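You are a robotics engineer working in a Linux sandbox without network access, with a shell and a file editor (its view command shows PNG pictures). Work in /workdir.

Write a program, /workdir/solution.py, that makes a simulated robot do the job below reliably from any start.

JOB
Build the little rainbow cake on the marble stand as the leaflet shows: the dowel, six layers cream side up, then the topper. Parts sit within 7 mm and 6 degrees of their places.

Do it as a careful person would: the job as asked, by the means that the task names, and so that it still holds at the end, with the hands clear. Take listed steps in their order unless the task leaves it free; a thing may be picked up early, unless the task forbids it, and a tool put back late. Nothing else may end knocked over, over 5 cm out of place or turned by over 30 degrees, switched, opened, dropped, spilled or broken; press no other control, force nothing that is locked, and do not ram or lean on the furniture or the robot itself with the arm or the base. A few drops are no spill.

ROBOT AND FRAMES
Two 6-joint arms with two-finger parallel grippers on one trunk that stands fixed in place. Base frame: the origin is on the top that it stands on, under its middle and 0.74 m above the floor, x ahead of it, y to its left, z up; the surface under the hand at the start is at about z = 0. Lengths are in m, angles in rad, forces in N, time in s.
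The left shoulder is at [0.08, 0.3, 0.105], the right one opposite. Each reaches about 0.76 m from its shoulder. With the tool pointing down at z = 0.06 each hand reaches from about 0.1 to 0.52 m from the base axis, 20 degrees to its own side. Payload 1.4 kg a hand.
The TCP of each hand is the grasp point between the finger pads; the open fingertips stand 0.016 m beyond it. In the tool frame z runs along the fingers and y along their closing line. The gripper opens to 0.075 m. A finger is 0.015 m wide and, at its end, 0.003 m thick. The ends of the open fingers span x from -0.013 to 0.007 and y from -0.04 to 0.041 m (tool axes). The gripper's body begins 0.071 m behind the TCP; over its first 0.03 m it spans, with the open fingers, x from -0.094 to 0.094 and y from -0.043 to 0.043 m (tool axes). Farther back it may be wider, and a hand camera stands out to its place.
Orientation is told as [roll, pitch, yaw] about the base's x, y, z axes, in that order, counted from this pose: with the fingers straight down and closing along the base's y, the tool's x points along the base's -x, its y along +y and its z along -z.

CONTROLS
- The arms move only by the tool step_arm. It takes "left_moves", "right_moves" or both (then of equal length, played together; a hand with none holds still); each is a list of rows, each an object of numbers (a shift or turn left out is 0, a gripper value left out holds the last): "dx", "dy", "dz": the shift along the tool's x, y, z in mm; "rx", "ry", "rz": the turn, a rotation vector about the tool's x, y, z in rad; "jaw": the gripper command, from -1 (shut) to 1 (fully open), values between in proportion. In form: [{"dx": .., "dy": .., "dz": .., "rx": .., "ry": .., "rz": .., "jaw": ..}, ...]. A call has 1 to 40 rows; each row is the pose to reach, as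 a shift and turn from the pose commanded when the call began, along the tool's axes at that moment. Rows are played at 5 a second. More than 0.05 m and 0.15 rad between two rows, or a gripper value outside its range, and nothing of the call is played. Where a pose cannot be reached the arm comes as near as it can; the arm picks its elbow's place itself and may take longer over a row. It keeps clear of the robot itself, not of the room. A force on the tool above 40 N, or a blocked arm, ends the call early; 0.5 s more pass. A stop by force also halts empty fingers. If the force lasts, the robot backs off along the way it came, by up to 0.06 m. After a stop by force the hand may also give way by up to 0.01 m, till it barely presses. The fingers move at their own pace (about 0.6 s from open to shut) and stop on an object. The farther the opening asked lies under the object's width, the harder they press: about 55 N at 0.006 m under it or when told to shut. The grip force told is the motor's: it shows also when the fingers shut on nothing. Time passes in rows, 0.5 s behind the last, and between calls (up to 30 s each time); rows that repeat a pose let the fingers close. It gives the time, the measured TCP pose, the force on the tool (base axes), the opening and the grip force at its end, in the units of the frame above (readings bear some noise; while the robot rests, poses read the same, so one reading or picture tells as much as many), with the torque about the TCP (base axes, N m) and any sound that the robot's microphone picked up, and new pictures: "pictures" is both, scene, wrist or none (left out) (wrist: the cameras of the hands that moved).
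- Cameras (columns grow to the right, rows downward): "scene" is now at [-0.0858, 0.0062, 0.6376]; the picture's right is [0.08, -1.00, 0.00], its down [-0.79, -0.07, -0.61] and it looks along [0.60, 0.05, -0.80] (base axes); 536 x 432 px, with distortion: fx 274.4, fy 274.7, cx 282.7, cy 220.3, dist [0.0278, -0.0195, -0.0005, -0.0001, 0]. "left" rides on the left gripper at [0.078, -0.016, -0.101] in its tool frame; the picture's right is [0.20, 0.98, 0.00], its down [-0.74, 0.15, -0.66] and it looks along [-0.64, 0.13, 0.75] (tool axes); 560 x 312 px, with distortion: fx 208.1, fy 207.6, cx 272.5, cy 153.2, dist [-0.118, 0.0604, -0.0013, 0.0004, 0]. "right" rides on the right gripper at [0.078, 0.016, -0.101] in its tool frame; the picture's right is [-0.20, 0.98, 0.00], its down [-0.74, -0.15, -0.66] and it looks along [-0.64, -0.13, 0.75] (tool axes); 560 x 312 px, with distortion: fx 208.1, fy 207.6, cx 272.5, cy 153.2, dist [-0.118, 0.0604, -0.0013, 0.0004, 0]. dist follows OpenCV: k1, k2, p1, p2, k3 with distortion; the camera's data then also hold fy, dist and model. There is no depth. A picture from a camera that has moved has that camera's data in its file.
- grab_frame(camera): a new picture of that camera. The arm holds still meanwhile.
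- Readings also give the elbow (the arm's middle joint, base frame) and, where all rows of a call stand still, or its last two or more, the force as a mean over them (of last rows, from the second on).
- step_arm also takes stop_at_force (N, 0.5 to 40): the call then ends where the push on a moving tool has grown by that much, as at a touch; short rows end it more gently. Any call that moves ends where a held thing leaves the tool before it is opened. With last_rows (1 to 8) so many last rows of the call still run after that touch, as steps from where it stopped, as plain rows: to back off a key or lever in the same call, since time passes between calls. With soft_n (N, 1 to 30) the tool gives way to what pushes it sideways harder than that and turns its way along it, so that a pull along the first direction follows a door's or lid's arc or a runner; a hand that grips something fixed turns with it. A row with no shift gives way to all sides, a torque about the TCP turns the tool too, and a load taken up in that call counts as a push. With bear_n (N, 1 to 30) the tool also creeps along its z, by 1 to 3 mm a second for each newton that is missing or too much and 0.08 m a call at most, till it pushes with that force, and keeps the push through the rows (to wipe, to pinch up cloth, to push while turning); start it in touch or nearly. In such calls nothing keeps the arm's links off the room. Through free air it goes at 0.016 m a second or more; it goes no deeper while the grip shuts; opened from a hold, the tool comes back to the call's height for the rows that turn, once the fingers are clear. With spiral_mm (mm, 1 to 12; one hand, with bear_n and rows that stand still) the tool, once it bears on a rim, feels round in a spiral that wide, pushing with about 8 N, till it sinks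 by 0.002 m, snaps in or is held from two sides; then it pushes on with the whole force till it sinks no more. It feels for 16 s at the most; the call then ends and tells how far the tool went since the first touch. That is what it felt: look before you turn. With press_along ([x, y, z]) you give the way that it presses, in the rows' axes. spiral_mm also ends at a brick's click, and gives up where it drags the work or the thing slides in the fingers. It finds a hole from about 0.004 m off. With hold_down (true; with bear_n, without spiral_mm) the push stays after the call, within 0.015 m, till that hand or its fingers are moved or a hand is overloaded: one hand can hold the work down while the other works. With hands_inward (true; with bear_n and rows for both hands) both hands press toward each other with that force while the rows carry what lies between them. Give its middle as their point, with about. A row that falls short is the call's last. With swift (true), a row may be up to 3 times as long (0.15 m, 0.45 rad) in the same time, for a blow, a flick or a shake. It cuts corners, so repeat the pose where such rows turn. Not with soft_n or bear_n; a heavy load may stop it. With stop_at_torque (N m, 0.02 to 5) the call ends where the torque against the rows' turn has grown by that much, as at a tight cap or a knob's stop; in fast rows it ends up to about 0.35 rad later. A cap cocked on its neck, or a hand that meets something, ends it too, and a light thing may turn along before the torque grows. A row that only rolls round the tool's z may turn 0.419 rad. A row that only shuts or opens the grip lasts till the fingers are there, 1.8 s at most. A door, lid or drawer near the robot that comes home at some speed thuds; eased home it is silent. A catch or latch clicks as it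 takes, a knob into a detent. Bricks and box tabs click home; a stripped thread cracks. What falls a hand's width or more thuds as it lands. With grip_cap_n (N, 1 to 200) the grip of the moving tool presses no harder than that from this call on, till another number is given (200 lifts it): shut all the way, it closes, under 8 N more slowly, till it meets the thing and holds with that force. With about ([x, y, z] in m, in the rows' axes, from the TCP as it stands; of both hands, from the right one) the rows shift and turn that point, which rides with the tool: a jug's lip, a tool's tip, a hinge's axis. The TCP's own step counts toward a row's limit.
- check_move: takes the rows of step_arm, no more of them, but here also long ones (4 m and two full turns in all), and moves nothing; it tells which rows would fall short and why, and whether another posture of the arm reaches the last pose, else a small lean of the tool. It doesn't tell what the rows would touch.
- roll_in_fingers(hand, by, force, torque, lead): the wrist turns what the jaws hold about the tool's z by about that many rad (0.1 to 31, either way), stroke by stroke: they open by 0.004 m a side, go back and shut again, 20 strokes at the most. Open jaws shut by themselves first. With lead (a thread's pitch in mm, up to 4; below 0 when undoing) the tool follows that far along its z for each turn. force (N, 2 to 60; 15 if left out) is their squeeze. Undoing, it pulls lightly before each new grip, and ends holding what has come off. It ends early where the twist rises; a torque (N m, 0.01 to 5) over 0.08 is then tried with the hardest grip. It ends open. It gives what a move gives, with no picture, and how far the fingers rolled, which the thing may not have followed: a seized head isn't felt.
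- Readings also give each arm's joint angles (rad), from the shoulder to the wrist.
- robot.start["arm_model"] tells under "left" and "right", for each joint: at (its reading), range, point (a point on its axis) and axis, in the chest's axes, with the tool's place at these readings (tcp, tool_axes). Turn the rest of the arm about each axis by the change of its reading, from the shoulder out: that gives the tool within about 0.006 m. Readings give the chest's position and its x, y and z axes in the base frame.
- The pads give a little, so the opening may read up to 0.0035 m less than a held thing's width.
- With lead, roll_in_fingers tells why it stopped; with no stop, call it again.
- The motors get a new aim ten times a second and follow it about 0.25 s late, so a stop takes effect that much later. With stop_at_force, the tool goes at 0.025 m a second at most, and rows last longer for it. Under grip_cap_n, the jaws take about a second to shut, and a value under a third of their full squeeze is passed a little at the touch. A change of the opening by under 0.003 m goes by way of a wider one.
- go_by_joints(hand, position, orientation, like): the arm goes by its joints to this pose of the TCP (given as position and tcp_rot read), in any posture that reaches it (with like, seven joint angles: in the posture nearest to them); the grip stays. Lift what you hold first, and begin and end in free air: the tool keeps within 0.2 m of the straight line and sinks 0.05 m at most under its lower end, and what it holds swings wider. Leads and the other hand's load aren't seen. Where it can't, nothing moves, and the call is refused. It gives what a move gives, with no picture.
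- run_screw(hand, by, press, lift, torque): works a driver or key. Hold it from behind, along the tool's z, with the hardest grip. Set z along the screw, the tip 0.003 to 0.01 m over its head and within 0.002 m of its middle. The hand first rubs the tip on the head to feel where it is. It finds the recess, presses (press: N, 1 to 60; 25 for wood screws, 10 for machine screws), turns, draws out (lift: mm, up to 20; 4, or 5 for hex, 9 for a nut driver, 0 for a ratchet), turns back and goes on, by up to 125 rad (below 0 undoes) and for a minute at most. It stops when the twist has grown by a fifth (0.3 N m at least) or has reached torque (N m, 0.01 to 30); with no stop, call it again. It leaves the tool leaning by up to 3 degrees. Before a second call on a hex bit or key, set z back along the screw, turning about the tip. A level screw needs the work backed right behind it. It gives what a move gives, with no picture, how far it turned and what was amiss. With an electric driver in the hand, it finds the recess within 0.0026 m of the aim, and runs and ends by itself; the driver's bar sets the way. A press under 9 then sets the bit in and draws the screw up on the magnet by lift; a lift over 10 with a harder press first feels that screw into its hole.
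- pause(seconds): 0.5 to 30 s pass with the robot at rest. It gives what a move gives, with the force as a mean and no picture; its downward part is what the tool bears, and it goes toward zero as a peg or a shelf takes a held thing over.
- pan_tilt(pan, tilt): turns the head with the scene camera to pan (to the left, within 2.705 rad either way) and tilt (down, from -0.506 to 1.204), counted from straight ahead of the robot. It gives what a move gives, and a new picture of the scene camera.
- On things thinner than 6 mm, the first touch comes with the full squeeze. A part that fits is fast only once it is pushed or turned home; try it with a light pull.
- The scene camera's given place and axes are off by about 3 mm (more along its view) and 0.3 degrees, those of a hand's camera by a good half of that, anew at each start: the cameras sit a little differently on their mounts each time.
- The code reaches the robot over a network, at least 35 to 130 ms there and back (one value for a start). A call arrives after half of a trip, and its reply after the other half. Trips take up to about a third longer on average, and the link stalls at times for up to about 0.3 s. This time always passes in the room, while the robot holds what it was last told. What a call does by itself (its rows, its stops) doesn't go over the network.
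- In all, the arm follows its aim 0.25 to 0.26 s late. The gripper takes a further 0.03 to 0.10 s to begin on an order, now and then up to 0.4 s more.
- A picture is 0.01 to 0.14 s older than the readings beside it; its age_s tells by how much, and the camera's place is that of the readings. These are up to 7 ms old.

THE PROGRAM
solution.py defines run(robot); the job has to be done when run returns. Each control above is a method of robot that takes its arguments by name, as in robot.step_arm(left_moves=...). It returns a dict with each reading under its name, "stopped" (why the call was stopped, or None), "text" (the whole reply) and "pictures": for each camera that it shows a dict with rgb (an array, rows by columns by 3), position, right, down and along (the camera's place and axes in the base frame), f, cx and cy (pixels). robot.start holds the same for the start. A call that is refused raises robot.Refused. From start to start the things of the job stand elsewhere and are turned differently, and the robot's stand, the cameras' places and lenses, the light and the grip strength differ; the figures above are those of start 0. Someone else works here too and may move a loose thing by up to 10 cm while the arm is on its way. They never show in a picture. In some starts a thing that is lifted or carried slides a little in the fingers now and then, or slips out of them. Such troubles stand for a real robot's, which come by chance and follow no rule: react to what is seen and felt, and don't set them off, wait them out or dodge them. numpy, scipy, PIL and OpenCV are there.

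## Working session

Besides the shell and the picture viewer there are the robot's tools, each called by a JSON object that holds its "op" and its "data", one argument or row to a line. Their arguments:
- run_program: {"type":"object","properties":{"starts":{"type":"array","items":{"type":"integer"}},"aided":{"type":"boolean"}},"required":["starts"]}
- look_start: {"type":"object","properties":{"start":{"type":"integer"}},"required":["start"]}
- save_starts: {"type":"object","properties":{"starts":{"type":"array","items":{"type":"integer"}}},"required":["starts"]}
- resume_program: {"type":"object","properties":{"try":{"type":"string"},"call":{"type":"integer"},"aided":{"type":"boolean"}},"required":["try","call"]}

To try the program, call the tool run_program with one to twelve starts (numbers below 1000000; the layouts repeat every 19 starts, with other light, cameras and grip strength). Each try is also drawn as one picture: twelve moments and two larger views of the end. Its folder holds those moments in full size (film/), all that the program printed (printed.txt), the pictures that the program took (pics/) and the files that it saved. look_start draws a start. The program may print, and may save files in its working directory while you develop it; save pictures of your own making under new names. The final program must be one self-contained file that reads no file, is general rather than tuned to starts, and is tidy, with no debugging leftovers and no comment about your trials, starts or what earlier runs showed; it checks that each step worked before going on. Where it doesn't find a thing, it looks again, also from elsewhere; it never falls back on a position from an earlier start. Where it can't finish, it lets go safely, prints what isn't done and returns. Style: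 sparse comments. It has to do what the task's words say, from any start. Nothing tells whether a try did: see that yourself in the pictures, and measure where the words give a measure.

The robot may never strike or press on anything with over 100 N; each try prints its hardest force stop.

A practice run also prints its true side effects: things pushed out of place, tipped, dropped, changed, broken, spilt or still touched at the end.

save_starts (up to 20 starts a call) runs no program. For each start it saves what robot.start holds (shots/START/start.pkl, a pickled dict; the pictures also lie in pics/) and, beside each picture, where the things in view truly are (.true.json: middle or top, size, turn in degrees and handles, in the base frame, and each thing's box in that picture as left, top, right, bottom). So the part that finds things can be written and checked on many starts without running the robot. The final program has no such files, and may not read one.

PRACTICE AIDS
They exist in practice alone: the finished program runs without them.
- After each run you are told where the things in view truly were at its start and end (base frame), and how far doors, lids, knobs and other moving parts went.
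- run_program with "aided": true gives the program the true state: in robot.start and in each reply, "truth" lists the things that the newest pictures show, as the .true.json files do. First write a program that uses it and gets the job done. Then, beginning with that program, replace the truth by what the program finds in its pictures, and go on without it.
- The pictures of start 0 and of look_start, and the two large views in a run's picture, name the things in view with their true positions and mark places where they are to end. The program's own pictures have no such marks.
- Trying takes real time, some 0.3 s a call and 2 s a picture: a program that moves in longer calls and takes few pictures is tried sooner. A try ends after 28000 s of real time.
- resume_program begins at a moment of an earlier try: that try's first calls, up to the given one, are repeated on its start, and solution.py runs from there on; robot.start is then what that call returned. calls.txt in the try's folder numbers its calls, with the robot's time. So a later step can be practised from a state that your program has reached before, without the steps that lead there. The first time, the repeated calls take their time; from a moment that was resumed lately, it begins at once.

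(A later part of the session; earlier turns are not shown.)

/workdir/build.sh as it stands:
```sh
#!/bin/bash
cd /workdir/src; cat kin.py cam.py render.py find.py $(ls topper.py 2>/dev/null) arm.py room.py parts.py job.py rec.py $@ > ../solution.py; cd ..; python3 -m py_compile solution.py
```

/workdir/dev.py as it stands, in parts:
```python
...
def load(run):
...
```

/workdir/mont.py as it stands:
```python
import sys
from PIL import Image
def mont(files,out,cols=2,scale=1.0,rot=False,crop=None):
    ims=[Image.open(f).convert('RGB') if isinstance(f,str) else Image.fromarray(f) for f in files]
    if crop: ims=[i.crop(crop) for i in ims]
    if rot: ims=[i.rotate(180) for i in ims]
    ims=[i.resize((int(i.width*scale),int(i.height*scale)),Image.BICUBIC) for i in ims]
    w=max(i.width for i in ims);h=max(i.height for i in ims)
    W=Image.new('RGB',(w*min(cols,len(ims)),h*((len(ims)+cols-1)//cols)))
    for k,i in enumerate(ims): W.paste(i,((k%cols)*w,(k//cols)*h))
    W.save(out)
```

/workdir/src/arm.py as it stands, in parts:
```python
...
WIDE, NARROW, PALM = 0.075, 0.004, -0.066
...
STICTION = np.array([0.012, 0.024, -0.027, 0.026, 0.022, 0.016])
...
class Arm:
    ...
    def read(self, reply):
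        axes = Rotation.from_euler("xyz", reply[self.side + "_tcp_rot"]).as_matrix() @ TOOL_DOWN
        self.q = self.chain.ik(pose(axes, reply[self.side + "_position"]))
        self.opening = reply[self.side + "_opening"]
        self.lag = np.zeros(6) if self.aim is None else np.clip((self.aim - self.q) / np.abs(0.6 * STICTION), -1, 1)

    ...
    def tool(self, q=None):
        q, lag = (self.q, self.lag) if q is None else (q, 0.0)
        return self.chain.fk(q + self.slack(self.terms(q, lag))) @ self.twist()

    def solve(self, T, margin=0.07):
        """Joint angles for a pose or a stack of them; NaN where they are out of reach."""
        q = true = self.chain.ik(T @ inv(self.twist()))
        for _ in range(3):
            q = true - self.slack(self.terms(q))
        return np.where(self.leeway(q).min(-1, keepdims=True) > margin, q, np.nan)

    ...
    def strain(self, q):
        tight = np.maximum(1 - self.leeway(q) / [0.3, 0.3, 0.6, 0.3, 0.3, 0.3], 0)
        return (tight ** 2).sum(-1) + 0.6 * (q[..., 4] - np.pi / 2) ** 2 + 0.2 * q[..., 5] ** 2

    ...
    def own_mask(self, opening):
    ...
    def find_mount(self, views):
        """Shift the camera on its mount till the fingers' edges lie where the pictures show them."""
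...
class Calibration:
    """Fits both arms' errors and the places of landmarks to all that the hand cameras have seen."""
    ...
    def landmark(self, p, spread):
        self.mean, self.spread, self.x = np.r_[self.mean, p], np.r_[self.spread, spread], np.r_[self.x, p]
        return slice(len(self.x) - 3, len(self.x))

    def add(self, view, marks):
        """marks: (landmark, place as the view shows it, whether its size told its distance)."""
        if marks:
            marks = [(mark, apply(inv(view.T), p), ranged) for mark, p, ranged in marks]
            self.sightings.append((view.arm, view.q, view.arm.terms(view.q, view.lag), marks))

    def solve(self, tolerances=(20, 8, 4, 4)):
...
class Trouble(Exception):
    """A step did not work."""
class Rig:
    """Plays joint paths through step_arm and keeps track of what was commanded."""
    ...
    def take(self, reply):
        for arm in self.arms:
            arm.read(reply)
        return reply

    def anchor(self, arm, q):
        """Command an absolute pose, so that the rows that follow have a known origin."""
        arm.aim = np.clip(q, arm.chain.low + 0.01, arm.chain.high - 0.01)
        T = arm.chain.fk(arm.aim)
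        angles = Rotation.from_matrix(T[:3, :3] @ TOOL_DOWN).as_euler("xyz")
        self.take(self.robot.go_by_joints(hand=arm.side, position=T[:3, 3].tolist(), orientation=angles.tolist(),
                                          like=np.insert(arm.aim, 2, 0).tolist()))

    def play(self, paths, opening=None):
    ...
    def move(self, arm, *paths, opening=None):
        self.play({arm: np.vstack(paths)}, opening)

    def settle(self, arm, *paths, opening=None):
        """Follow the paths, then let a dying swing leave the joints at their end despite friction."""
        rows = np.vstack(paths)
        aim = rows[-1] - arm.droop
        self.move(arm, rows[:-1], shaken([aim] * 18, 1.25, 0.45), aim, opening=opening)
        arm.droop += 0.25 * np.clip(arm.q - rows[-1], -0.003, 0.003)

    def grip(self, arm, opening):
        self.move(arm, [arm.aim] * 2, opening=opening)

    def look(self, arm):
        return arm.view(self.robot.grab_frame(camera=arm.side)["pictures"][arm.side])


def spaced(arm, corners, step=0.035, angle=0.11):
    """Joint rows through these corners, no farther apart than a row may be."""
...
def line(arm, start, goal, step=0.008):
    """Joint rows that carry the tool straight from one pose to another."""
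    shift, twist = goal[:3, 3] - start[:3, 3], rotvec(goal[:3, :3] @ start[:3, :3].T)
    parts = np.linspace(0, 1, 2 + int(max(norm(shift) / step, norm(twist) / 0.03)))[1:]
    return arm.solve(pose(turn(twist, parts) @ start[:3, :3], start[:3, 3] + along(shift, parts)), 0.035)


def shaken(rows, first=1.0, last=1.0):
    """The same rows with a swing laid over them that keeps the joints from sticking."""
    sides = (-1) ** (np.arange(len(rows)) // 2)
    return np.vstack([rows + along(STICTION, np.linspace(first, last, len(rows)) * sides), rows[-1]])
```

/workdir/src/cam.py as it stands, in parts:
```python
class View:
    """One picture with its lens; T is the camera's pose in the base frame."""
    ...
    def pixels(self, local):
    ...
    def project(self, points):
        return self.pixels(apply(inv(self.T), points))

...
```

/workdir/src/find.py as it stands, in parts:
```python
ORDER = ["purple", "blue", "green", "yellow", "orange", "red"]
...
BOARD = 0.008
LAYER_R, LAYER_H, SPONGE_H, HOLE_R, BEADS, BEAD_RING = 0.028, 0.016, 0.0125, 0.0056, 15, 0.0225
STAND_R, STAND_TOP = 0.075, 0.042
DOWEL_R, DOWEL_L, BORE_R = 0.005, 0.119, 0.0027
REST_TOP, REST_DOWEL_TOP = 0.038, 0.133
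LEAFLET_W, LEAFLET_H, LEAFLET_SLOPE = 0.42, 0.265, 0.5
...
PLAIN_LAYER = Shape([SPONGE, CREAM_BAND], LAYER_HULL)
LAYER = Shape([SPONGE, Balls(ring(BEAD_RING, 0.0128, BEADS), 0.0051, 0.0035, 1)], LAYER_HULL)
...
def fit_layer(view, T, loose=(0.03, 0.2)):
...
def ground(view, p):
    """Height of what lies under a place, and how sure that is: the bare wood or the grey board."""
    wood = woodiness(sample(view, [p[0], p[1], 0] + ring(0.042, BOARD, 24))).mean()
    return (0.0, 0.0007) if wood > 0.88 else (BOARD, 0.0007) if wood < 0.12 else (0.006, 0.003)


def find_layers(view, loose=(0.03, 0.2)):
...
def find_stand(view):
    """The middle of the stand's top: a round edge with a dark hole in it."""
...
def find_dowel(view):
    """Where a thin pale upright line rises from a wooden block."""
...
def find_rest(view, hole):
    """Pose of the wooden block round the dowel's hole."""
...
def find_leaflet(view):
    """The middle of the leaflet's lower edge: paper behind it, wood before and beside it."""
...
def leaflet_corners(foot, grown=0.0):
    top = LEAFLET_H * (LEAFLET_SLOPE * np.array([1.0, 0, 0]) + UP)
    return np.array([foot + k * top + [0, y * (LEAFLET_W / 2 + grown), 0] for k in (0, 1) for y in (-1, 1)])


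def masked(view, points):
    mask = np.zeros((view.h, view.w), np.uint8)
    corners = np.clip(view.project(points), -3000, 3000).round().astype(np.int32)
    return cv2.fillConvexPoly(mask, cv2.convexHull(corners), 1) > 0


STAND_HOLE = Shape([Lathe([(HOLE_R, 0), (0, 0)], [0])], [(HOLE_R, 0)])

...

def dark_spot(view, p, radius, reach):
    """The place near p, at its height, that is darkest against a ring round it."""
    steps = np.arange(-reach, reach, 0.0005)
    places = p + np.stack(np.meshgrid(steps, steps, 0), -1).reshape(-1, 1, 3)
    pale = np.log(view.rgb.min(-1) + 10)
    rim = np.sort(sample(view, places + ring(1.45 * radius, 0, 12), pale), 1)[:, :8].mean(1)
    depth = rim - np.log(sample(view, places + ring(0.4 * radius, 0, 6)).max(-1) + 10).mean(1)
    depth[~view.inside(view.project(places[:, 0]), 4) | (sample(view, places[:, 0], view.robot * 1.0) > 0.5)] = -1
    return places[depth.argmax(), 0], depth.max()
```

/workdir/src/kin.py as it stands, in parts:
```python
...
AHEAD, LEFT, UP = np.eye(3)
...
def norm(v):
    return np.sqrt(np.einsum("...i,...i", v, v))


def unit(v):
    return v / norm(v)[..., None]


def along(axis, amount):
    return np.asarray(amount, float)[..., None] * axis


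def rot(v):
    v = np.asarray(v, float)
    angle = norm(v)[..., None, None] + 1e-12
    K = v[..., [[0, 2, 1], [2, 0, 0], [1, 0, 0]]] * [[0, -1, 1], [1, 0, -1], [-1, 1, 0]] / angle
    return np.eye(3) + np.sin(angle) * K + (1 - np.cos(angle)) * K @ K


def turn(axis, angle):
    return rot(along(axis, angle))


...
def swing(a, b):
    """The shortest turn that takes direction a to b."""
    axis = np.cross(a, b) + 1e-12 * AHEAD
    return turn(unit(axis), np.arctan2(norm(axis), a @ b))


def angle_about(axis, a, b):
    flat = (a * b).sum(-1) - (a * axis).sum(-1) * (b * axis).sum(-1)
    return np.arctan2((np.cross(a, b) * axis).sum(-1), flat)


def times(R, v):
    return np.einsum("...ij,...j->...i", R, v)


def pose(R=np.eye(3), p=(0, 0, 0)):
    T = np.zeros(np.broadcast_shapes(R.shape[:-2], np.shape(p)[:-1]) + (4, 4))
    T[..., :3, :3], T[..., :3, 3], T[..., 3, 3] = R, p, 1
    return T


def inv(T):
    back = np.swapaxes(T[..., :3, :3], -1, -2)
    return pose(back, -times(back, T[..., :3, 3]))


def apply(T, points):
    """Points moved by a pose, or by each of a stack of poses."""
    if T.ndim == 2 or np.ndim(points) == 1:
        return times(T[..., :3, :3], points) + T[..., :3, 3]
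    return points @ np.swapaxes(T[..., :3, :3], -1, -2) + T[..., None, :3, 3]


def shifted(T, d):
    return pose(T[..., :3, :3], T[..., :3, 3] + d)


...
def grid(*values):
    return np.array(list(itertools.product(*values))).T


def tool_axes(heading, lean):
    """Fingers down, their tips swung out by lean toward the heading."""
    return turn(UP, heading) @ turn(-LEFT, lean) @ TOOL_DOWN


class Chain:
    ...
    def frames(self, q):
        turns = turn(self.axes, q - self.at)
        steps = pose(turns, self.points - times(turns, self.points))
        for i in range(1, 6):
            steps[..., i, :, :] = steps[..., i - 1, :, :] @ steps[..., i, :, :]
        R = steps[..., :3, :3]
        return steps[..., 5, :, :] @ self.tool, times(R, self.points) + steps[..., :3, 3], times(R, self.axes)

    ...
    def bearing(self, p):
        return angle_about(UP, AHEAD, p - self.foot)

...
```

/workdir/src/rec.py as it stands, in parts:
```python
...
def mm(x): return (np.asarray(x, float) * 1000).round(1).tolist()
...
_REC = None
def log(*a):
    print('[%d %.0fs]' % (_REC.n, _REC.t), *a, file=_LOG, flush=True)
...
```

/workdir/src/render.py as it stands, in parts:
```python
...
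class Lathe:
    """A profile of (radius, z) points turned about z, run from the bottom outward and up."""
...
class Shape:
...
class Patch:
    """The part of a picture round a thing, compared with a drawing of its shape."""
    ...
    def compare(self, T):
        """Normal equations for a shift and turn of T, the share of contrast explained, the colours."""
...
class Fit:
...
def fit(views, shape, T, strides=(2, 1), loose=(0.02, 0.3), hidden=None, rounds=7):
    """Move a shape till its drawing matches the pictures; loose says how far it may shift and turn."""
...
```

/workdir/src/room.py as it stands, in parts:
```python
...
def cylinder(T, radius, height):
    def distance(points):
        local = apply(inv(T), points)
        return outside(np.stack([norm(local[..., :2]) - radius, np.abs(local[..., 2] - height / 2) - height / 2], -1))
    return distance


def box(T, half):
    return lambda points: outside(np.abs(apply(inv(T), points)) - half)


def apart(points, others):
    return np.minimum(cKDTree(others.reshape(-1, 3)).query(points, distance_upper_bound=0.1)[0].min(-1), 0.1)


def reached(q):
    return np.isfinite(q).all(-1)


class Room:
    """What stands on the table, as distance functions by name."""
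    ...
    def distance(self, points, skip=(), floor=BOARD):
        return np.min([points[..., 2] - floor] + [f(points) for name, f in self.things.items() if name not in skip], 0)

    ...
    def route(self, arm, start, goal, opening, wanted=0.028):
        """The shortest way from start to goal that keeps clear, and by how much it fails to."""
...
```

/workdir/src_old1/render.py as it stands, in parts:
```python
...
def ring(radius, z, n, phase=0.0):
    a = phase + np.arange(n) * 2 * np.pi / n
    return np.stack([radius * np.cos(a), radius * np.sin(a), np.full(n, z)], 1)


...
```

View /workdir/v/a.png

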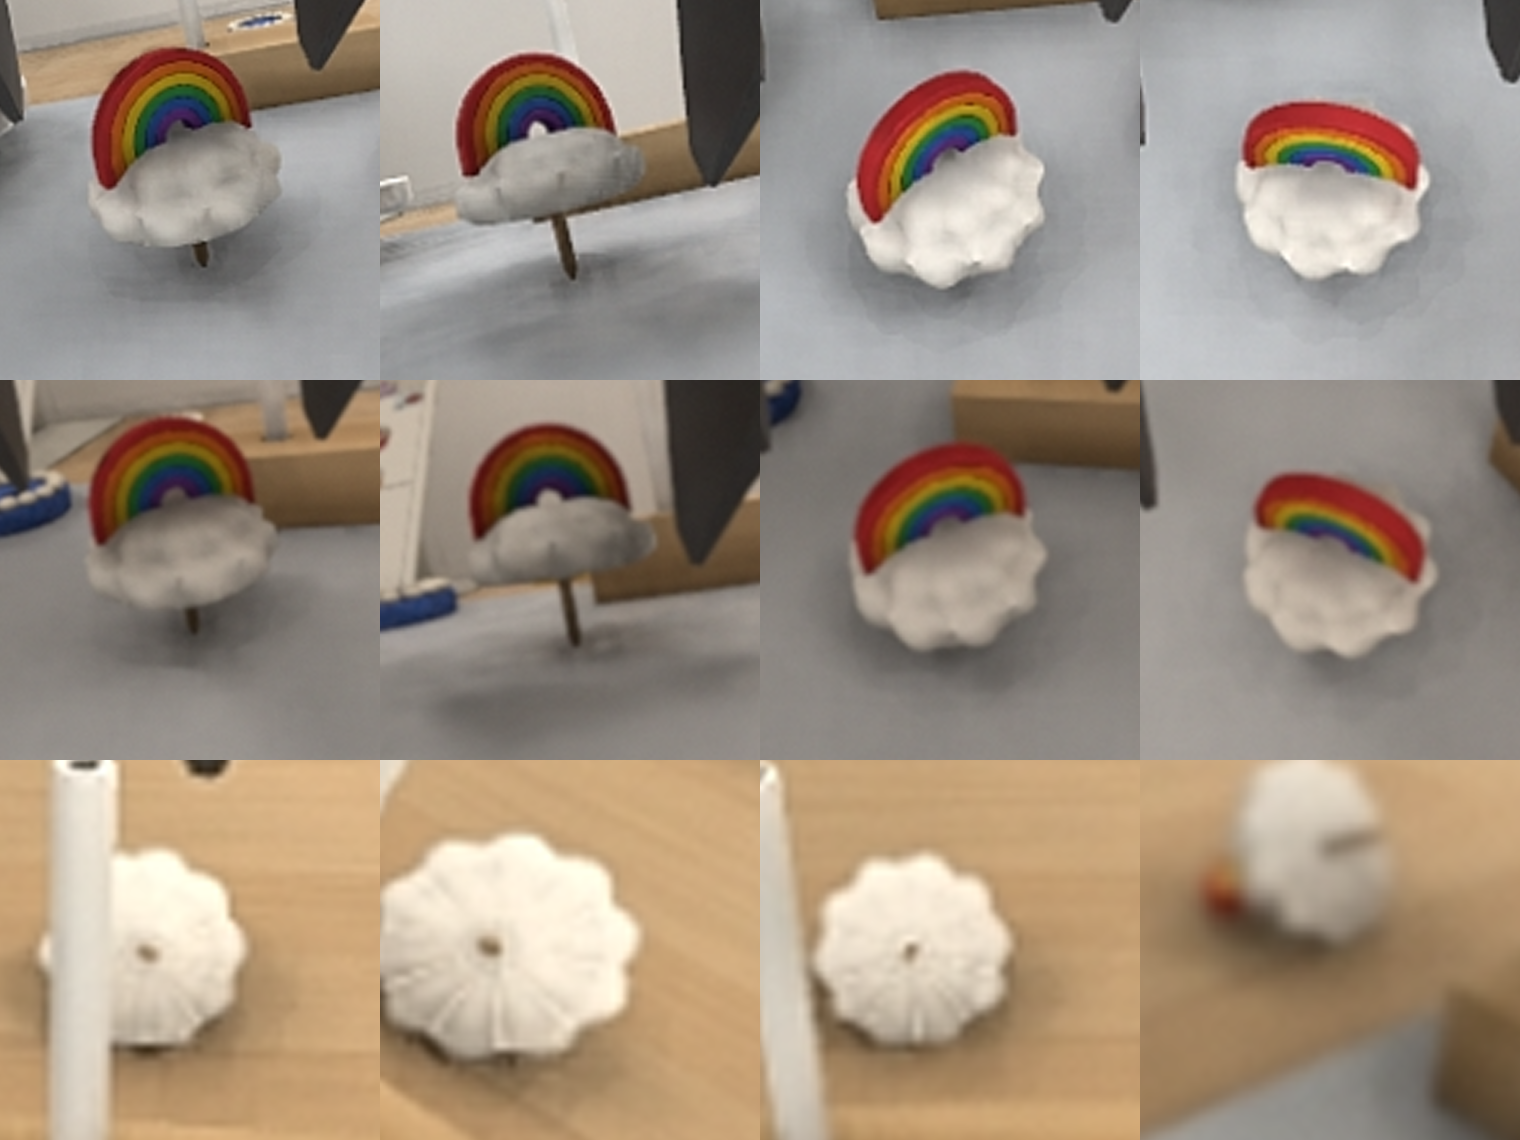

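```bash
cd /workdir && python3 - <<'E'
s=open('src/find.py').read()
a=s.index('STAND_HOLE = ');b=s.index('def dark_spot')
s=s[:a]+'''STAND_HOLE = Shape([Lathe([(0.0062, 0), (0.0045, 0), (0, 0)], [0, 1])], [(0.0062, 0)])


def dowel_shape(start=0.0):
    """The dowel from this height up; its origin is its lower end."""
    heights = np.linspace(start + 0.001, DOWEL_L - 0.0007, 1 + int(np.ceil((DOWEL_L - start) / 0.04)))
    profile = [(0, start), (0.004, start), *((DOWEL_R, z) for z in heights), (0.0043, DOWEL_L), (BORE_R, DOWEL_L), (0, DOWEL_L)]
    paints = [2, 2, *range(2, len(heights) + 1), 0, 0, 1]
    return Shape([Lathe(profile, paints)], [(DOWEL_R, z) for z in heights])


'''+s[b:]
open('src/find.py','w').write(s)
s=open('src/render.py').read()
s+='''

def seek(view, shape, T, reach, loose, hidden=None):
    """Slide a shape across the line of sight by up to reach (sideways, upward), then fit it from the best places."""
    ray = T[:3, 3] - view.T[:3, 3]
    side = unit(np.cross(ray, UP))
    step = 3.0 * norm(ray) / view.f[0]
    offsets = grid(*(np.arange(-(r // step), r // step + 1) * step for r in reach)).T @ [side, UP]
    starts = [shifted(T, d) for d in offsets]
    patches = [Patch(view, shape, S, 2, hidden) for S in starts]
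    scores = [(patch.usable and patch.compare(S) or [-1] * 3)[2] for patch, S in zip(patches, starts)]
    fits = [fit([view], shape, starts[i], (1,), loose, lambda _: hidden) for i in np.argsort(scores)[-2:]]
    return max(fits, key=lambda found: found.match)
'''
open('src/render.py','w').write(s)
E
cat > src/parts.py <<'E'


class Part:
    """A part of the cake. Its origin is the end that goes onto or into its place, its z points up there."""
    lift, depth = 0.03, 0.0

    def __init__(self, name):
        self.name, self.T, self.mark, self.done = name, None, None, False

    def solid(self):
        return cylinder(self.T, self.radius, self.height)

    def lowest(self, T):
        return apply(T, self.shape.hull)[..., 2].min(-1)

    def reach_down(self, grasps):
        """How far the hand can take the part into its place."""
        return np.full(grasps.shape[:-2], self.depth)


def grasp_poses(heading, lean, centre, pad):
    R = tool_axes(heading, lean)
    return pose(R, centre - R @ pad)


HEADINGS, LEANS = np.radians(np.arange(0, 360, 15)), np.radians(np.arange(-177, 180, 6))


class Layer(Part):
    shape, radius, height = LAYER, LAYER_R, LAYER_H
    heading, lean = grid(HEADINGS, LEANS)
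    grasps = grasp_poses(heading, lean, along(UP, 0.008 + 0.003 * np.sign(np.cos(lean))), [0, 0, 0.0097])
    widths, costs = np.full(len(lean), 2 * LAYER_R), 3 * np.minimum((lean - 0.66) ** 2, 1)

    def __init__(self, name):
        super().__init__(name)
        self.depth = DOWEL_L - SOCKET - ORDER.index(name) * LAYER_H

    def reach_down(self, grasps):
        rise = np.maximum(-grasps[..., 2, 2], 0.1)
        middle = inv(grasps)[..., 2, 3]
        return np.minimum(self.depth, (middle - PALM - 0.006) / rise)

    def track(self, view, T, reach):
        found = fit_layer(view, T, (0.01, 0.1))
        if found.match < 0.85 and reach:
            found = fit_layer(view, seek(view, PLAIN_LAYER, T, (reach, reach), (0.01, 0.1)).T, (0.01, 0.1))
        return found


class Dowel(Part):
    shape, radius, height = dowel_shape(), 0.009, DOWEL_L
    lift, depth = 0.045, SOCKET
    heading, lean, level = grid(HEADINGS, LEANS[(LEANS > 0.2) & (LEANS < 2.9)], (0.06, 0.075, 0.1))
    grasps = grasp_poses(heading, lean, along(UP, level), [-0.003, 0, 0.003])
    widths, costs = np.full(len(lean), 2 * DOWEL_R), 2 * np.minimum((lean - 0.62) ** 2, 1) + 30 * np.abs(level - 0.075)

    def track(self, view, T, reach):
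        return seek(view, self.shape, T, (reach, 0), (0.003, 0.05))
E
sed -i 's/^STAND_R, STAND_TOP = 0.075, 0.042/STAND_R, STAND_TOP, SOCKET = 0.075, 0.042, 0.023/' src/find.py
cat > src/job.py <<'E'


BACK_OFF = pose(p=(0, 0, -0.055))
HOVER, NEAR = 0.02, 0.008


def gape(width):
    return np.minimum(width + 0.028, WIDE)


def across(ray):
    return unit(np.cross(ray, UP))


class Baker:
    def __init__(self, robot):
        self.robot, self.rig = robot, Rig(robot)
        self.arms, self.room = self.rig.arms, Room(self.rig)
        self.calibration = Calibration(self.arms)
        self.dowel = Dowel("dowel")
        self.parts = [self.dowel, *map(Layer, ORDER)]
        self.marks = {}
        self.stand = self.target = None

    def posture(self, arm, inward, reach, z, lean, twist=0.0):
        """A pose told from the arm's foot, the same for both arms but mirrored."""
        sense = -np.sign(arm.chain.foot[1])
        p = np.r_[arm.chain.foot[:2], z] + turn(UP, sense * inward)[:, 0] * reach
        return arm.solve(pose(tool_axes(sense * (inward + twist), lean), p), 0.01)

    def rest_posture(self, arm):
        return self.posture(arm, -0.45, 0.25, 0.19, 0.5)

    def way(self, arm, goal, opening=None, start=None):
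        if not reached(goal):
            raise Trouble("a pose is out of reach")
        rows, lack = self.room.route(arm, arm.aim if start is None else start, goal, max(opening or 0, arm.opening))
        log('way', arm.side, len(rows), 'lack', mm(lack))
        return rows

    def survey(self):
        view = View(self.rig.take(self.robot.pan_tilt(pan=0.0, tilt=0.95))["pictures"]["scene"])
        things = self.room.things
        leaflet = find_leaflet(view)
        if leaflet:
            slant = np.arctan(LEAFLET_SLOPE)
            middle = leaflet_corners(leaflet[0]).mean(0)
            things["leaflet"] = box(pose(rot([0, slant, 0]), middle), [0.004, LEAFLET_W / 2, LEAFLET_H / 2 / np.cos(slant)])
            view.robot |= masked(view, leaflet_corners(leaflet[0], 0.02))
        for name, found in find_layers(view, ([0.01, 0.01, 0.0005], 0.2)).items():
            self.marks[name] = self.calibration.landmark(apply(found.T, SPONGE_H * UP), [0.006, 0.006, ground(view, found.p)[1]])
            things[name] = cylinder(found.T, LAYER_R, LAYER_H)
            for part in self.parts:
                if part.name == name:
                    part.T = pose(p=found.p)
        self.stand = find_stand(view)[0]
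        self.target = self.calibration.landmark(self.stand, [0.007, 0.007, 0.0007])
        things["stand"] = cylinder(pose(p=self.stand * [1, 1, 0]), STAND_R, STAND_TOP)
        hole = find_dowel(view)[0]
        things["rest"] = box(find_rest(view, hole) @ pose(p=-0.02 * UP), [0.06, 0.025, 0.02])
        self.dowel.T = pose(p=np.r_[hole[:2], REST_DOWEL_TOP - DOWEL_L])
        things["dowel"] = self.dowel.solid()
        things["topper"] = cylinder(pose(p=np.array(_REC.truth['rainbow topper']['centre']) * [1, 1, 0]), 0.03, 0.07)

    def note_layers(self, view):
        layers, marks = find_layers(view), []
        for name, found in layers.items():
            top = apply(found.T, SPONGE_H * UP)
            if name in self.marks and found.match > 0.85:
                if norm(view.project(top) - view.project(self.calibration.x[self.marks[name]])) < 60:
                    marks.append((self.marks[name], top, True))
        self.calibration.add(view, marks)
        return layers

    def calibrate(self):
        views = {arm: [] for arm in self.arms}
        for spec in [(0.1, 0.2, 0.16, 0.3, 0.9), (0.6, 0.2, 0.15, 0.22, -0.6), (0.75, 0.24, 0.17, 0.55, 0.1)]:
            paths = {arm: spaced(arm, [arm.aim, self.posture(arm, *spec)]) for arm in views}
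            self.rig.play({arm: np.vstack([path, path[-1]]) for arm, path in paths.items()})
            for arm in views:
                views[arm].append(self.rig.look(arm))
        for arm in views:
            arm.find_mount(views[arm])
            for view in views[arm]:
                self.note_layers(view)
        self.calibration.solve((200, 50, 20, 10, 5, 5))

    def clear_cost(self, arm, q, opening, skip, floor):
        """What it costs to stand at each of these stations; the fingertips may come closer than the rest."""
        body = arm.body(q, opening)
        tips = apply(arm.tool(q), np.array([[0, opening / 2, 0.016], [0, -opening / 2, 0.016]]))
        margin = np.clip(0.2 * (norm(body[..., None, :] - tips[..., None, :, :]).min(-1) - 0.008), 0, 0.012)
        room = (self.room.distance(body, skip, -1) - margin).min((0, -1))
        fits = ((body[..., 2] - margin).min((0, -1)) > floor) & (room > 0)
        return np.where(fits, (np.maximum(0.014 - room, 0) / 0.007) ** 2, np.inf)

    def pick_costs(self, arm, part, T):
        tools = T @ part.grasps
        q = arm.solve(np.array([tools, tools @ BACK_OFF, shifted(tools, part.lift * UP)]))
        costs = np.nan_to_num(arm.strain(q).max(0), nan=np.inf, posinf=np.inf)
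        for width in np.unique(part.widths):
            i = np.isfinite(costs) & (part.widths == width)
            if i.any():
                stations = np.array([q[0, i], q[:2, i].mean(0), q[1, i]])
                costs[i] += self.clear_cost(arm, stations, gape(width), [part.name], min(part.lowest(T), BOARD + 0.02))
        return costs

    def seats(self, arm, part, grasps, width):
        """The best tool pose for each grasp with the part at the mouth of its place, and its cost."""
        target = self.calibration.x[self.target]
        aside = np.linspace(-0.9, 0.9, 7)[:, None]
        yaws = arm.chain.bearing(target) + aside - angle_about(UP, LEFT, grasps[:, :3, 1])
        tools, down = pose(turn(UP, yaws), target) @ grasps, part.reach_down(grasps)
        q = arm.solve(np.array([shifted(tools, (HOVER + 0.01) * UP), shifted(tools, along(-UP, down))]))
        costs = np.nan_to_num(arm.strain(q).max(0), nan=np.inf) + aside ** 2 + (part.depth - down) / 0.015
        i = np.isfinite(costs)
        if i.any():
            costs[i] += 0.2 * self.clear_cost(arm, q[:, i], gape(width), [part.name, "dowel", "cake"], BOARD)
        best = costs.argmin(0), np.arange(len(grasps))
        return tools[best], costs[best]

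    def choose(self, part, arms):
        options = []
        for arm in arms:
            costs = self.pick_costs(arm, part, part.T) + part.costs
            i = np.argsort(costs)[:60]
            total = costs[i] + self.seats(arm, part, part.grasps[i], part.widths.max())[1]
            options.append((total.min(), arm, i[total.argmin()]))
        cost, arm, i = min(options, key=lambda option: option[0])
        log('choose', part.name, arm.side, 'costs', [round(o[0], 2) for o in options], 'lean', round(part.lean[i], 2), 'q', arm.solve(part.T @ part.grasps[i]))
        if not np.isfinite(cost):
            raise Trouble(f"no way to grasp the {part.name}")
        return arm, i

    def spot(self, view, part):
        """The part as a hand camera shows it from close by."""
        if part is self.dowel:
            return seek(view, dowel_shape(REST_TOP - REST_DOWEL_TOP + DOWEL_L), part.T, (0.02, 0.004), ([0.01, 0.01, 0.002], 0.02))
        return self.note_layers(view).get(part.name) or part.track(view, part.T, 0.012)

    def pick(self, part):
        rig = self.rig
        arm, i = self.choose(part, self.arms)
        other, opening = rig.other(arm), gape(part.widths[i])
        stations = arm.solve(np.array([part.T @ part.grasps[i], part.T @ part.grasps[i] @ BACK_OFF]))
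        if apart(other.body(other.q), arm.body(stations, opening)) < 0.06:
            rig.move(other, self.way(other, self.rest_posture(other)))
        rig.move(arm, self.way(arm, stations[1], opening), stations[1], opening=opening)
        view = rig.look(arm)
        found = self.spot(view, part)
        log('spot', mm(found.p), mm(found.axis), round(found.match, 2), 'was', mm(part.T[:3, 3]), truth(part))
        if found.match < 0.7:
            raise Trouble(f"the {part.name} is not where it was")
        seen = inv(view.T) @ found.T
        self.calibration.solve()
        T = arm.tool() @ arm.mount @ seen
        if T[2, 2] > np.cos(0.07):
            T = pose(p=T[:3, 3])
        part.T = T
        arm, i = self.choose(part, [arm])
        for attempt in range(3):
            goal = part.T @ part.grasps[i]
            rig.settle(arm, shaken(line(arm, arm.tool(), goal)))
            view = rig.look(arm)
            found = self.spot(view, part) if part is self.dowel else part.track(view, part.T, 0.006)
            off = times(inv(goal)[:3, :3], found.p - part.T[:3, 3] - (arm.tool() - goal)[:3, 3])
            log('at grasp', mm(found.p), mm(found.axis), round(found.match, 2), 'off', mm(off), 'lag', mm(arm.aim - arm.q))
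            if found.match < 0.7:
                raise Trouble(f"the {part.name} is not where it was")
            part.T = pose(part.T[:3, :3], found.p)
            if np.all(np.abs(off) < [0.003, 0.004, 0.003]):
                break
        hold = inv(arm.tool()) @ part.T
        rig.grip(arm, 0)
        log('opening', mm(arm.opening))
        hold[1, 3] = 0
        self.room.things.pop(part.name)
        self.marks.pop(part.name, None)
        rig.move(arm, shaken(line(arm, arm.tool(), shifted(arm.tool(), part.lift * UP), 0.006)))
        arm.load = apply(hold, part.shape.hull)
        return arm, hold

    def viewpoint(self, arm, points, busy, beside):
        """A pose from which this hand's camera sees the points from the side, clear of the busy arm."""
        around, far, rise, pan, dip = grid(np.linspace(-0.6, 0.6, 7), (0.19, 0.215, 0.24, 0.28), (0.25, 0.38, 0.5),
                                           np.linspace(-0.5, 0.5, 5), (0.1, 0.2, 0.3))
        heading = arm.chain.bearing(points[0]) + around
        rays = turn(UP, heading) @ turn(LEFT, rise) @ AHEAD
        R = tool_axes(heading + pan, 0.85 - rise + dip)
        tools = pose(R, points[0] - along(rays, far) - R @ arm.mount[:3, 3])
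        q = arm.solve(tools)
        uv = arm.lens.pixels(apply(inv(tools @ arm.mount), points))
        free = ndimage.distance_transform_edt(np.pad(~arm.own_mask(NARROW)[1:-1, 1:-1], 1))
        shown = ndimage.map_coordinates(free, [uv[..., 1], uv[..., 0]], order=0).min(-1)
        costs = arm.strain(q) + 15 * far + 3 * (across(rays) @ across(beside)) ** 2 + 8 * (rise - 0.38) ** 2
        i = np.flatnonzero(reached(q) & (shown > 14))
        body = arm.body(q[i], NARROW)
        room = np.minimum(self.room.distance(body).min(-1), apart(body, busy) - 0.015)
        costs = costs[i] + (np.maximum(0.04 - room, 0) / 0.01) ** 2
        j = costs.argmin()
        log('viewpoint', arm.side, len(i), [x[i[j]].round(2) for x in (around, far, rise, pan, dip)], 'room', mm(room[j]))
        return q[i[j]]

    def find_target(self, view, part, T, reach, hidden=None):
        """The mouth of the part's place: the stand's hole or the dowel's upper end."""
        if part is self.dowel:
            p = dark_spot(view, T[:3, 3], HOLE_R, reach)[0] if reach > 0.006 else T[:3, 3]
            return fit([view], STAND_HOLE, pose(p=p), (1,), ([0.003, 0.003, 1e-4], 1e-3), lambda _: hidden)
        down = pose(p=-DOWEL_L * UP)
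        found = seek(view, dowel_shape(DOWEL_L - part.depth), T @ down, (reach, reach / 2), (0.004, 0.03), hidden)
        return Fit(found.T @ inv(down), match=found.match)

    def place(self, arm, part, hold):
        rig, watcher = self.rig, self.rig.other(arm)
        (seat,), (cost,) = self.seats(arm, part, inv(hold)[None], arm.opening)
        down, opening = part.reach_down(inv(hold)), gape(arm.opening)
        stations = arm.solve(np.array([shifted(seat, h * UP) @ B for h in (HOVER, -down / 2, -down) for B in (np.eye(4), BACK_OFF)]), -1)
        target = self.calibration.x[self.target].copy()
        points = target + np.vstack([np.zeros(3), 0.06 * UP] if part is self.dowel else
                                    [np.zeros(3), ring(0.028, HOVER + 0.016, 6), ring(0.028, -part.depth, 6)])
        q = self.viewpoint(watcher, points, arm.body(np.vstack([stations, arm.q]), opening), target - (seat @ arm.mount)[:3, 3])
        if np.abs(q - watcher.aim).max() > 0.02:
            rig.move(watcher, self.way(watcher, q), opening=NARROW)
        rig.settle(arm, self.way(arm, stations[0]))
        targets = {a: pose(p=target) for a in (arm, watcher)}
        offset, engaged = HOVER * UP, False
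        for attempt in range(8):
            rows, values, normals, tnormals, views = [], [], [], [], {}
            for a in (arm, watcher):
                view = views[a] = rig.look(a)
                first = attempt == 0
                if a is arm:
                    held = part.track(view, arm.tool() @ hold, 0.004)
                    mine = held
                    found = self.find_target(view, part, targets[a], 0.02 if first else 0.004, masked(view, apply(held.T, part.shape.hull)))
                else:
                    found = self.find_target(view, part, targets[a], 0.02) if first else Fit(targets[a], match=1)
                    held = part.track(view, shifted(mine.T, found.p - targets[arm][:3, 3]), 0.012 if first else 0.004)
                targets[a] = found.T
                ray, to = unit(found.p - view.T[:3, 3]), held.p - view.T[:3, 3]
                for axis in [across(ray)] + [np.cross(across(ray), ray)] * (a is watcher):
                    rows.append(axis)
                    values.append(axis @ to)
                normals.append(np.cross(held.axis, to))
                tnormals.append(np.cross(found.axis, ray))
                log('  ', a.side, 'held', mm(held.p), mm(held.axis), round(held.match, 2), 'target', mm(found.p), mm(found.axis), round(found.match, 2))
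            offset = np.linalg.solve(rows, values)
            axis, upright = (unit(np.cross(*n)) for n in (normals, tnormals))
            axis, upright = axis * np.sign(axis[2]), upright * np.sign(upright[2])
            now = pose(swing(mine.axis, axis) @ mine.T[:3, :3], mine.p)
            hold = inv(arm.tool()) @ now
            targets[arm] = pose(swing(UP, upright), now[:3, 3] - offset)
            _, joints, axes = arm.chain.frames(arm.q)
            sink = np.cross(axes[1], now[:3, 3] - joints[1])
            miss = (offset - sink * offset[2] / sink[2])[:2]
            log('offset', mm(offset), 'miss', mm(miss), 'axis', mm(axis), 'upright', mm(upright), 'target', mm(targets[arm][:3, 3]), 'lag', mm(arm.aim - arm.q), truth(part), truth(self.dowel) if part is not self.dowel else _REC.truth['marble cake stand']['centre'])
            if norm(miss) < 0.0008 and offset[2] < NEAR + 0.005 and norm(axis - UP) < 0.05:
                before, q = arm.tool(), arm.aim.copy()
                q[1] = arm.q[1] + STICTION[1] + (offset[2] + 0.009) / -sink[2]
                rig.move(arm, np.linspace(arm.aim, q, 9)[1:], q)
                sunk = apply(before, hold[:3, 3]) - apply(arm.tool(), hold[:3, 3])
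                log('sunk', mm(sunk), 'of', mm(offset[2] + 0.009), 'lag', mm(arm.aim - arm.q))
                rig.look(watcher)
                if sunk[2] > offset[2] + 0.005:
                    engaged = True
                    break
                rig.move(arm, np.linspace(arm.aim, arm.solve(shifted(before, 0.01 * UP)), 4)[1:])
            goal = pose(swing(axis, UP) @ now[:3, :3], targets[arm][:3, 3] + sink * NEAR / sink[2]) @ inv(hold)
            rig.settle(arm, arm.solve(goal))
        if not engaged:
            raise Trouble(f"the {part.name} would not go on")
        for a in views:
            self.calibration.add(views[a], [(self.target, targets[a][:3, 3], a is arm)])
        down = part.reach_down(inv(hold))
        goal = pose(swing(axis, UP) @ now[:3, :3], targets[arm][:3, 3] - (down + 0.002) * upright) @ inv(hold)
        rig.move(arm, shaken(np.vstack([line(arm, arm.tool(), goal, 0.005), [arm.solve(goal)] * 4])))
        log('seated', mm((arm.tool() - goal)[:3, 3]), 'down', mm(down), mm(part.depth), 'lag', mm(arm.aim - arm.q))
        if part is self.dowel:
            for extra in (0.008, 0.02):
                rig.move(arm, shaken([arm.solve(shifted(goal, -extra * UP))] * 8))
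                rig.look(watcher)
                log('pushed', mm((arm.tool() - goal)[:3, 3]), truth(part))
            goal = arm.tool()
            rig.move(arm, shaken([arm.solve(goal)] * 4))
        rig.grip(arm, opening)
        arm.load = np.zeros((0, 3))
        rig.move(arm, shaken(line(arm, goal, goal @ BACK_OFF, 0.01)))
        self.calibration.solve()
        if part is self.dowel:
            self.stand = self.calibration.x[self.target].copy()
            self.target = self.calibration.landmark(self.stand + (DOWEL_L - SOCKET) * UP, [0.003, 0.003, 0.002])
            self.room.things["dowel"] = cylinder(pose(p=self.stand), 0.009, DOWEL_L - SOCKET)
        else:
            self.room.things["cake"] = cylinder(pose(p=self.stand), LAYER_R, DOWEL_L - SOCKET - part.depth + LAYER_H)
        rig.look(watcher)
        log('placed', truth(part), truth(self.dowel), _REC.truth['marble cake stand']['centre'])

    def build(self):
        for arm in self.arms:
            self.rig.anchor(arm, self.rest_posture(arm))
        self.survey()
        self.calibrate()
        for part in self.parts[:3]:
            arm, hold = self.pick(part)
            self.place(arm, part, hold)


def run(robot):
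    Baker(robot).build()
E
cat >> src/rec.py <<'E'
def truth(part):
    t = _REC.truth.get({'dowel': 'cake dowel', 'topper': 'rainbow topper'}.get(part.name, part.name + ' sponge layer'))
    return ('TRUE', [round(x * 1000) for x in t['centre']], t.get('tilt'), t.get('yaw')) if t else ''
E
./build.sh
```

```text
(no output)
```

```bash
cd /workdir && cat >> dev.py <<'E'
class Replay:
    """Feeds recorded replies back, in order."""
    class Refused(Exception): pass
    class End(BaseException): pass
    def __init__(s,run,upto=10**9):
        s.R=load(run); s.start=s.R[0][2]; s.n=0; s.truth={t['name']:t for t in s.start.get('truth') or []}; s.upto=upto; s.t=0
        globals()['_REC']=s
    def __getattr__(s,name):
        def call(**k):
            if s.n+1>=len(s.R) or s.n>=s.upto or s.R[s.n+1][0]!=name: raise s.End(f'{s.n} {name}')
            s.n+=1; r=s.R[s.n][2]; s.t=r.get('t',s.t)
            for t in r.get('truth') or []: s.truth[t['name']]=t
            if 'refused' in r: raise s.Refused(r['refused'])
            return r
        return call
def log(*a): print('[%d]'%_REC.n,*a)
def truth(part):
    t = _REC.truth.get({'dowel': 'cake dowel', 'topper': 'rainbow topper'}.get(part.name, part.name + ' sponge layer'))
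    return ('TRUE', [round(x * 1000) for x in t['centre']], t.get('tilt'), t.get('yaw')) if t else ''
def mm(x): return (np.asarray(x, float) * 1000).round(1).tolist()
E
cat > t13.py <<'E'
exec(open('dev.py').read())
r=Replay('010_start4'); b=Baker(r)
t=time.time()
for arm in b.arms: b.rig.anchor(arm,b.rest_posture(arm))
b.survey(); print(time.time()-t); b.calibrate(); print(time.time()-t)
for p in b.parts:
    t=time.time(); arm,i=b.choose(p,b.arms); print(time.time()-t)
arm,hold=b.pick(b.dowel)
try: b.place(arm,b.dowel,hold)
except Replay.End as e: print(e)
E
python3 t13.py 2>&1 | tail -40
```

```text
1.5372116565704346
6.36939549446106
[12] choose dowel right costs [np.float64(0.32), np.float64(0.01)] lean 0.58 q [ 0.2424  0.1648  1.8553  0.5522  1.5384 -0.056 ]
0.7325179576873779
[12] choose purple left costs [np.float64(inf), np.float64(inf)] lean 0.68 q [0.2243 0.1087 2.2407 0.1276 1.5442 0.0018]
Traceback (most recent call last):
  File "/workdir/t13.py", line 7, in <module>
    t=time.time(); arm,i=b.choose(p,b.arms); print(time.time()-t)
                         ~~~~~~~~^^^^^^^^^^
  File "src/job.py", line 132, in choose
    raise Trouble(f"no way to grasp the {part.name}")
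Trouble: no way to grasp the purple
```

```bash
cd /workdir && python3 - <<'E'
s=open('t13.py').read()
s=s.replace("for p in b.parts:\n","b.calibration.x[b.target][2]+=.096\nfor p in b.parts[1:]:\n").replace("arm,hold=b.pick","b.calibration.x[b.target][2]-=.096\narm,hold=b.pick")
open('t13.py','w').write(s)
E
python3 t13.py 2>&1 | tail -40
```

```text
1.6580092906951904
7.110689163208008
[12] choose purple left costs [np.float64(0.58), np.float64(2.71)] lean 0.58 q [ 0.1814  0.186   2.0927  0.3298  1.3857 -0.2587]
0.4375784397125244
[12] choose blue left costs [np.float64(0.03), np.float64(0.22)] lean 0.58 q [ 1.1622  0.1367  2.1648  0.2843  1.4926 -0.0862]
0.5779056549072266
[12] choose green right costs [np.float64(0.29), np.float64(0.02)] lean 0.58 q [1.1556 0.3873 1.8292 0.3623 1.607  0.0518]
0.5905106067657471
[12] choose yellow left costs [np.float64(0.02), np.float64(0.88)] lean 0.58 q [1.3124 0.7081 1.3362 0.5378 1.574  0.0405]
0.5293843746185303
[12] choose orange right costs [np.float64(0.66), np.float64(0.03)] lean 0.58 q [ 1.2249  0.8574  1.0789  0.6485  1.5043 -0.1096]
0.5023481845855713
[12] choose red left costs [np.float64(0.09), np.float64(0.43)] lean 0.68 q [ 0.3213  0.2828  2.0157  0.2326  1.2853 -0.3381]
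0.4382021427154541
[12] choose dowel right costs [np.float64(0.32), np.float64(0.01)] lean 0.58 q [ 0.2424  0.1648  1.8553  0.5522  1.5384 -0.056 ]
[12] way right 7 lack -5.4
[14] spot [461.8, -210.9, 13.3] [30.3, -5.2, 999.5] 0.77 was [457.5, -202.5, 14.0] ('TRUE', [451, -200, 74], 0, -90.0)
[14] choose dowel right costs [np.float64(0.01)] lean 0.58 q [ 0.2165  0.1741  1.847   0.5516  1.5246 -0.0777]
[16] at grasp [463.7, -200.7, 16.8] [-1.5, 0.8, 1000.0] 0.94 off [-2.4, 1.0, 7.1] lag [-24.8, 39.8, -35.3, 28.3, -27.4, -36.6]
[18] at grasp [479.8, -212.6, 13.4] [-3.5, -26.3, 999.6] 0.82 off [-10.9, -13.5, 17.0] lag [0.7, 54.1, -64.5, 44.1, -12.2, -15.3]
[20] at grasp [496.5, -211.7, 5.2] [38.4, 2.5, 999.3] 0.88 off [10.3, -16.9, 74.7] lag [-31.7, 121.7, 69.9, -141.6, -23.0, -44.9]
[21] opening 8.6
[22] viewpoint left 728 [np.float64(-0.6), np.float64(0.22), np.float64(0.38), np.float64(0.5), np.float64(0.1)] room 37.5
[22] way left 7 lack -0.7
22 step_arm
```

```bash
cd /workdir && python3 - <<'E'
s=open('src/job.py').read()
s=s.replace("options.append((total.min(), arm","options.append((total.min() + 4 * max(-np.sign(arm.chain.foot[1]) * part.T[1, 3], 0), arm")
open('src/job.py','w').write(s)
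E
cat > t14.py <<'E'
exec(open('dev.py').read())
r=Replay('010_start4'); b=Baker(r)
for arm in b.arms: b.rig.anchor(arm,b.rest_posture(arm))
b.survey(); b.calibrate()
arm=b.arms[1]; b.rig.take(r.step_arm()); v=b.rig.look(arm)
sh=dowel_shape(.024); T=b.dowel.T
side=across(T[:3,3]-v.T[:3,3])
for st in (2,1):
  print([round(float((Patch(v,sh,shifted(T,side*d),st).compare(shifted(T,side*d)))[2]),2) for d in np.arange(-.02,.02,.0015)])
print(norm(T[:3,3]-v.T[:3,3])*3/208)
E
python3 t14.py
```

```text
[0.61, 0.53, 0.53, 0.54, 0.54, 0.55, 0.47, 0.48, 0.58, 0.67, 0.71, 0.73, 0.73, 0.74, 0.67, 0.76, 0.87, 0.82, 0.72, 0.74, 0.81, 0.86, 0.85, 0.91, 0.77, 0.53, 0.58]
[0.41, 0.32, 0.32, 0.35, 0.4, 0.47, 0.4, 0.42, 0.42, 0.5, 0.56, 0.55, 0.55, 0.55, 0.62, 0.59, 0.81, 0.62, 0.62, 0.57, 0.61, 0.72, 0.74, 0.9, 0.5, 0.42, 0.43]
0.0033567965005195624
```

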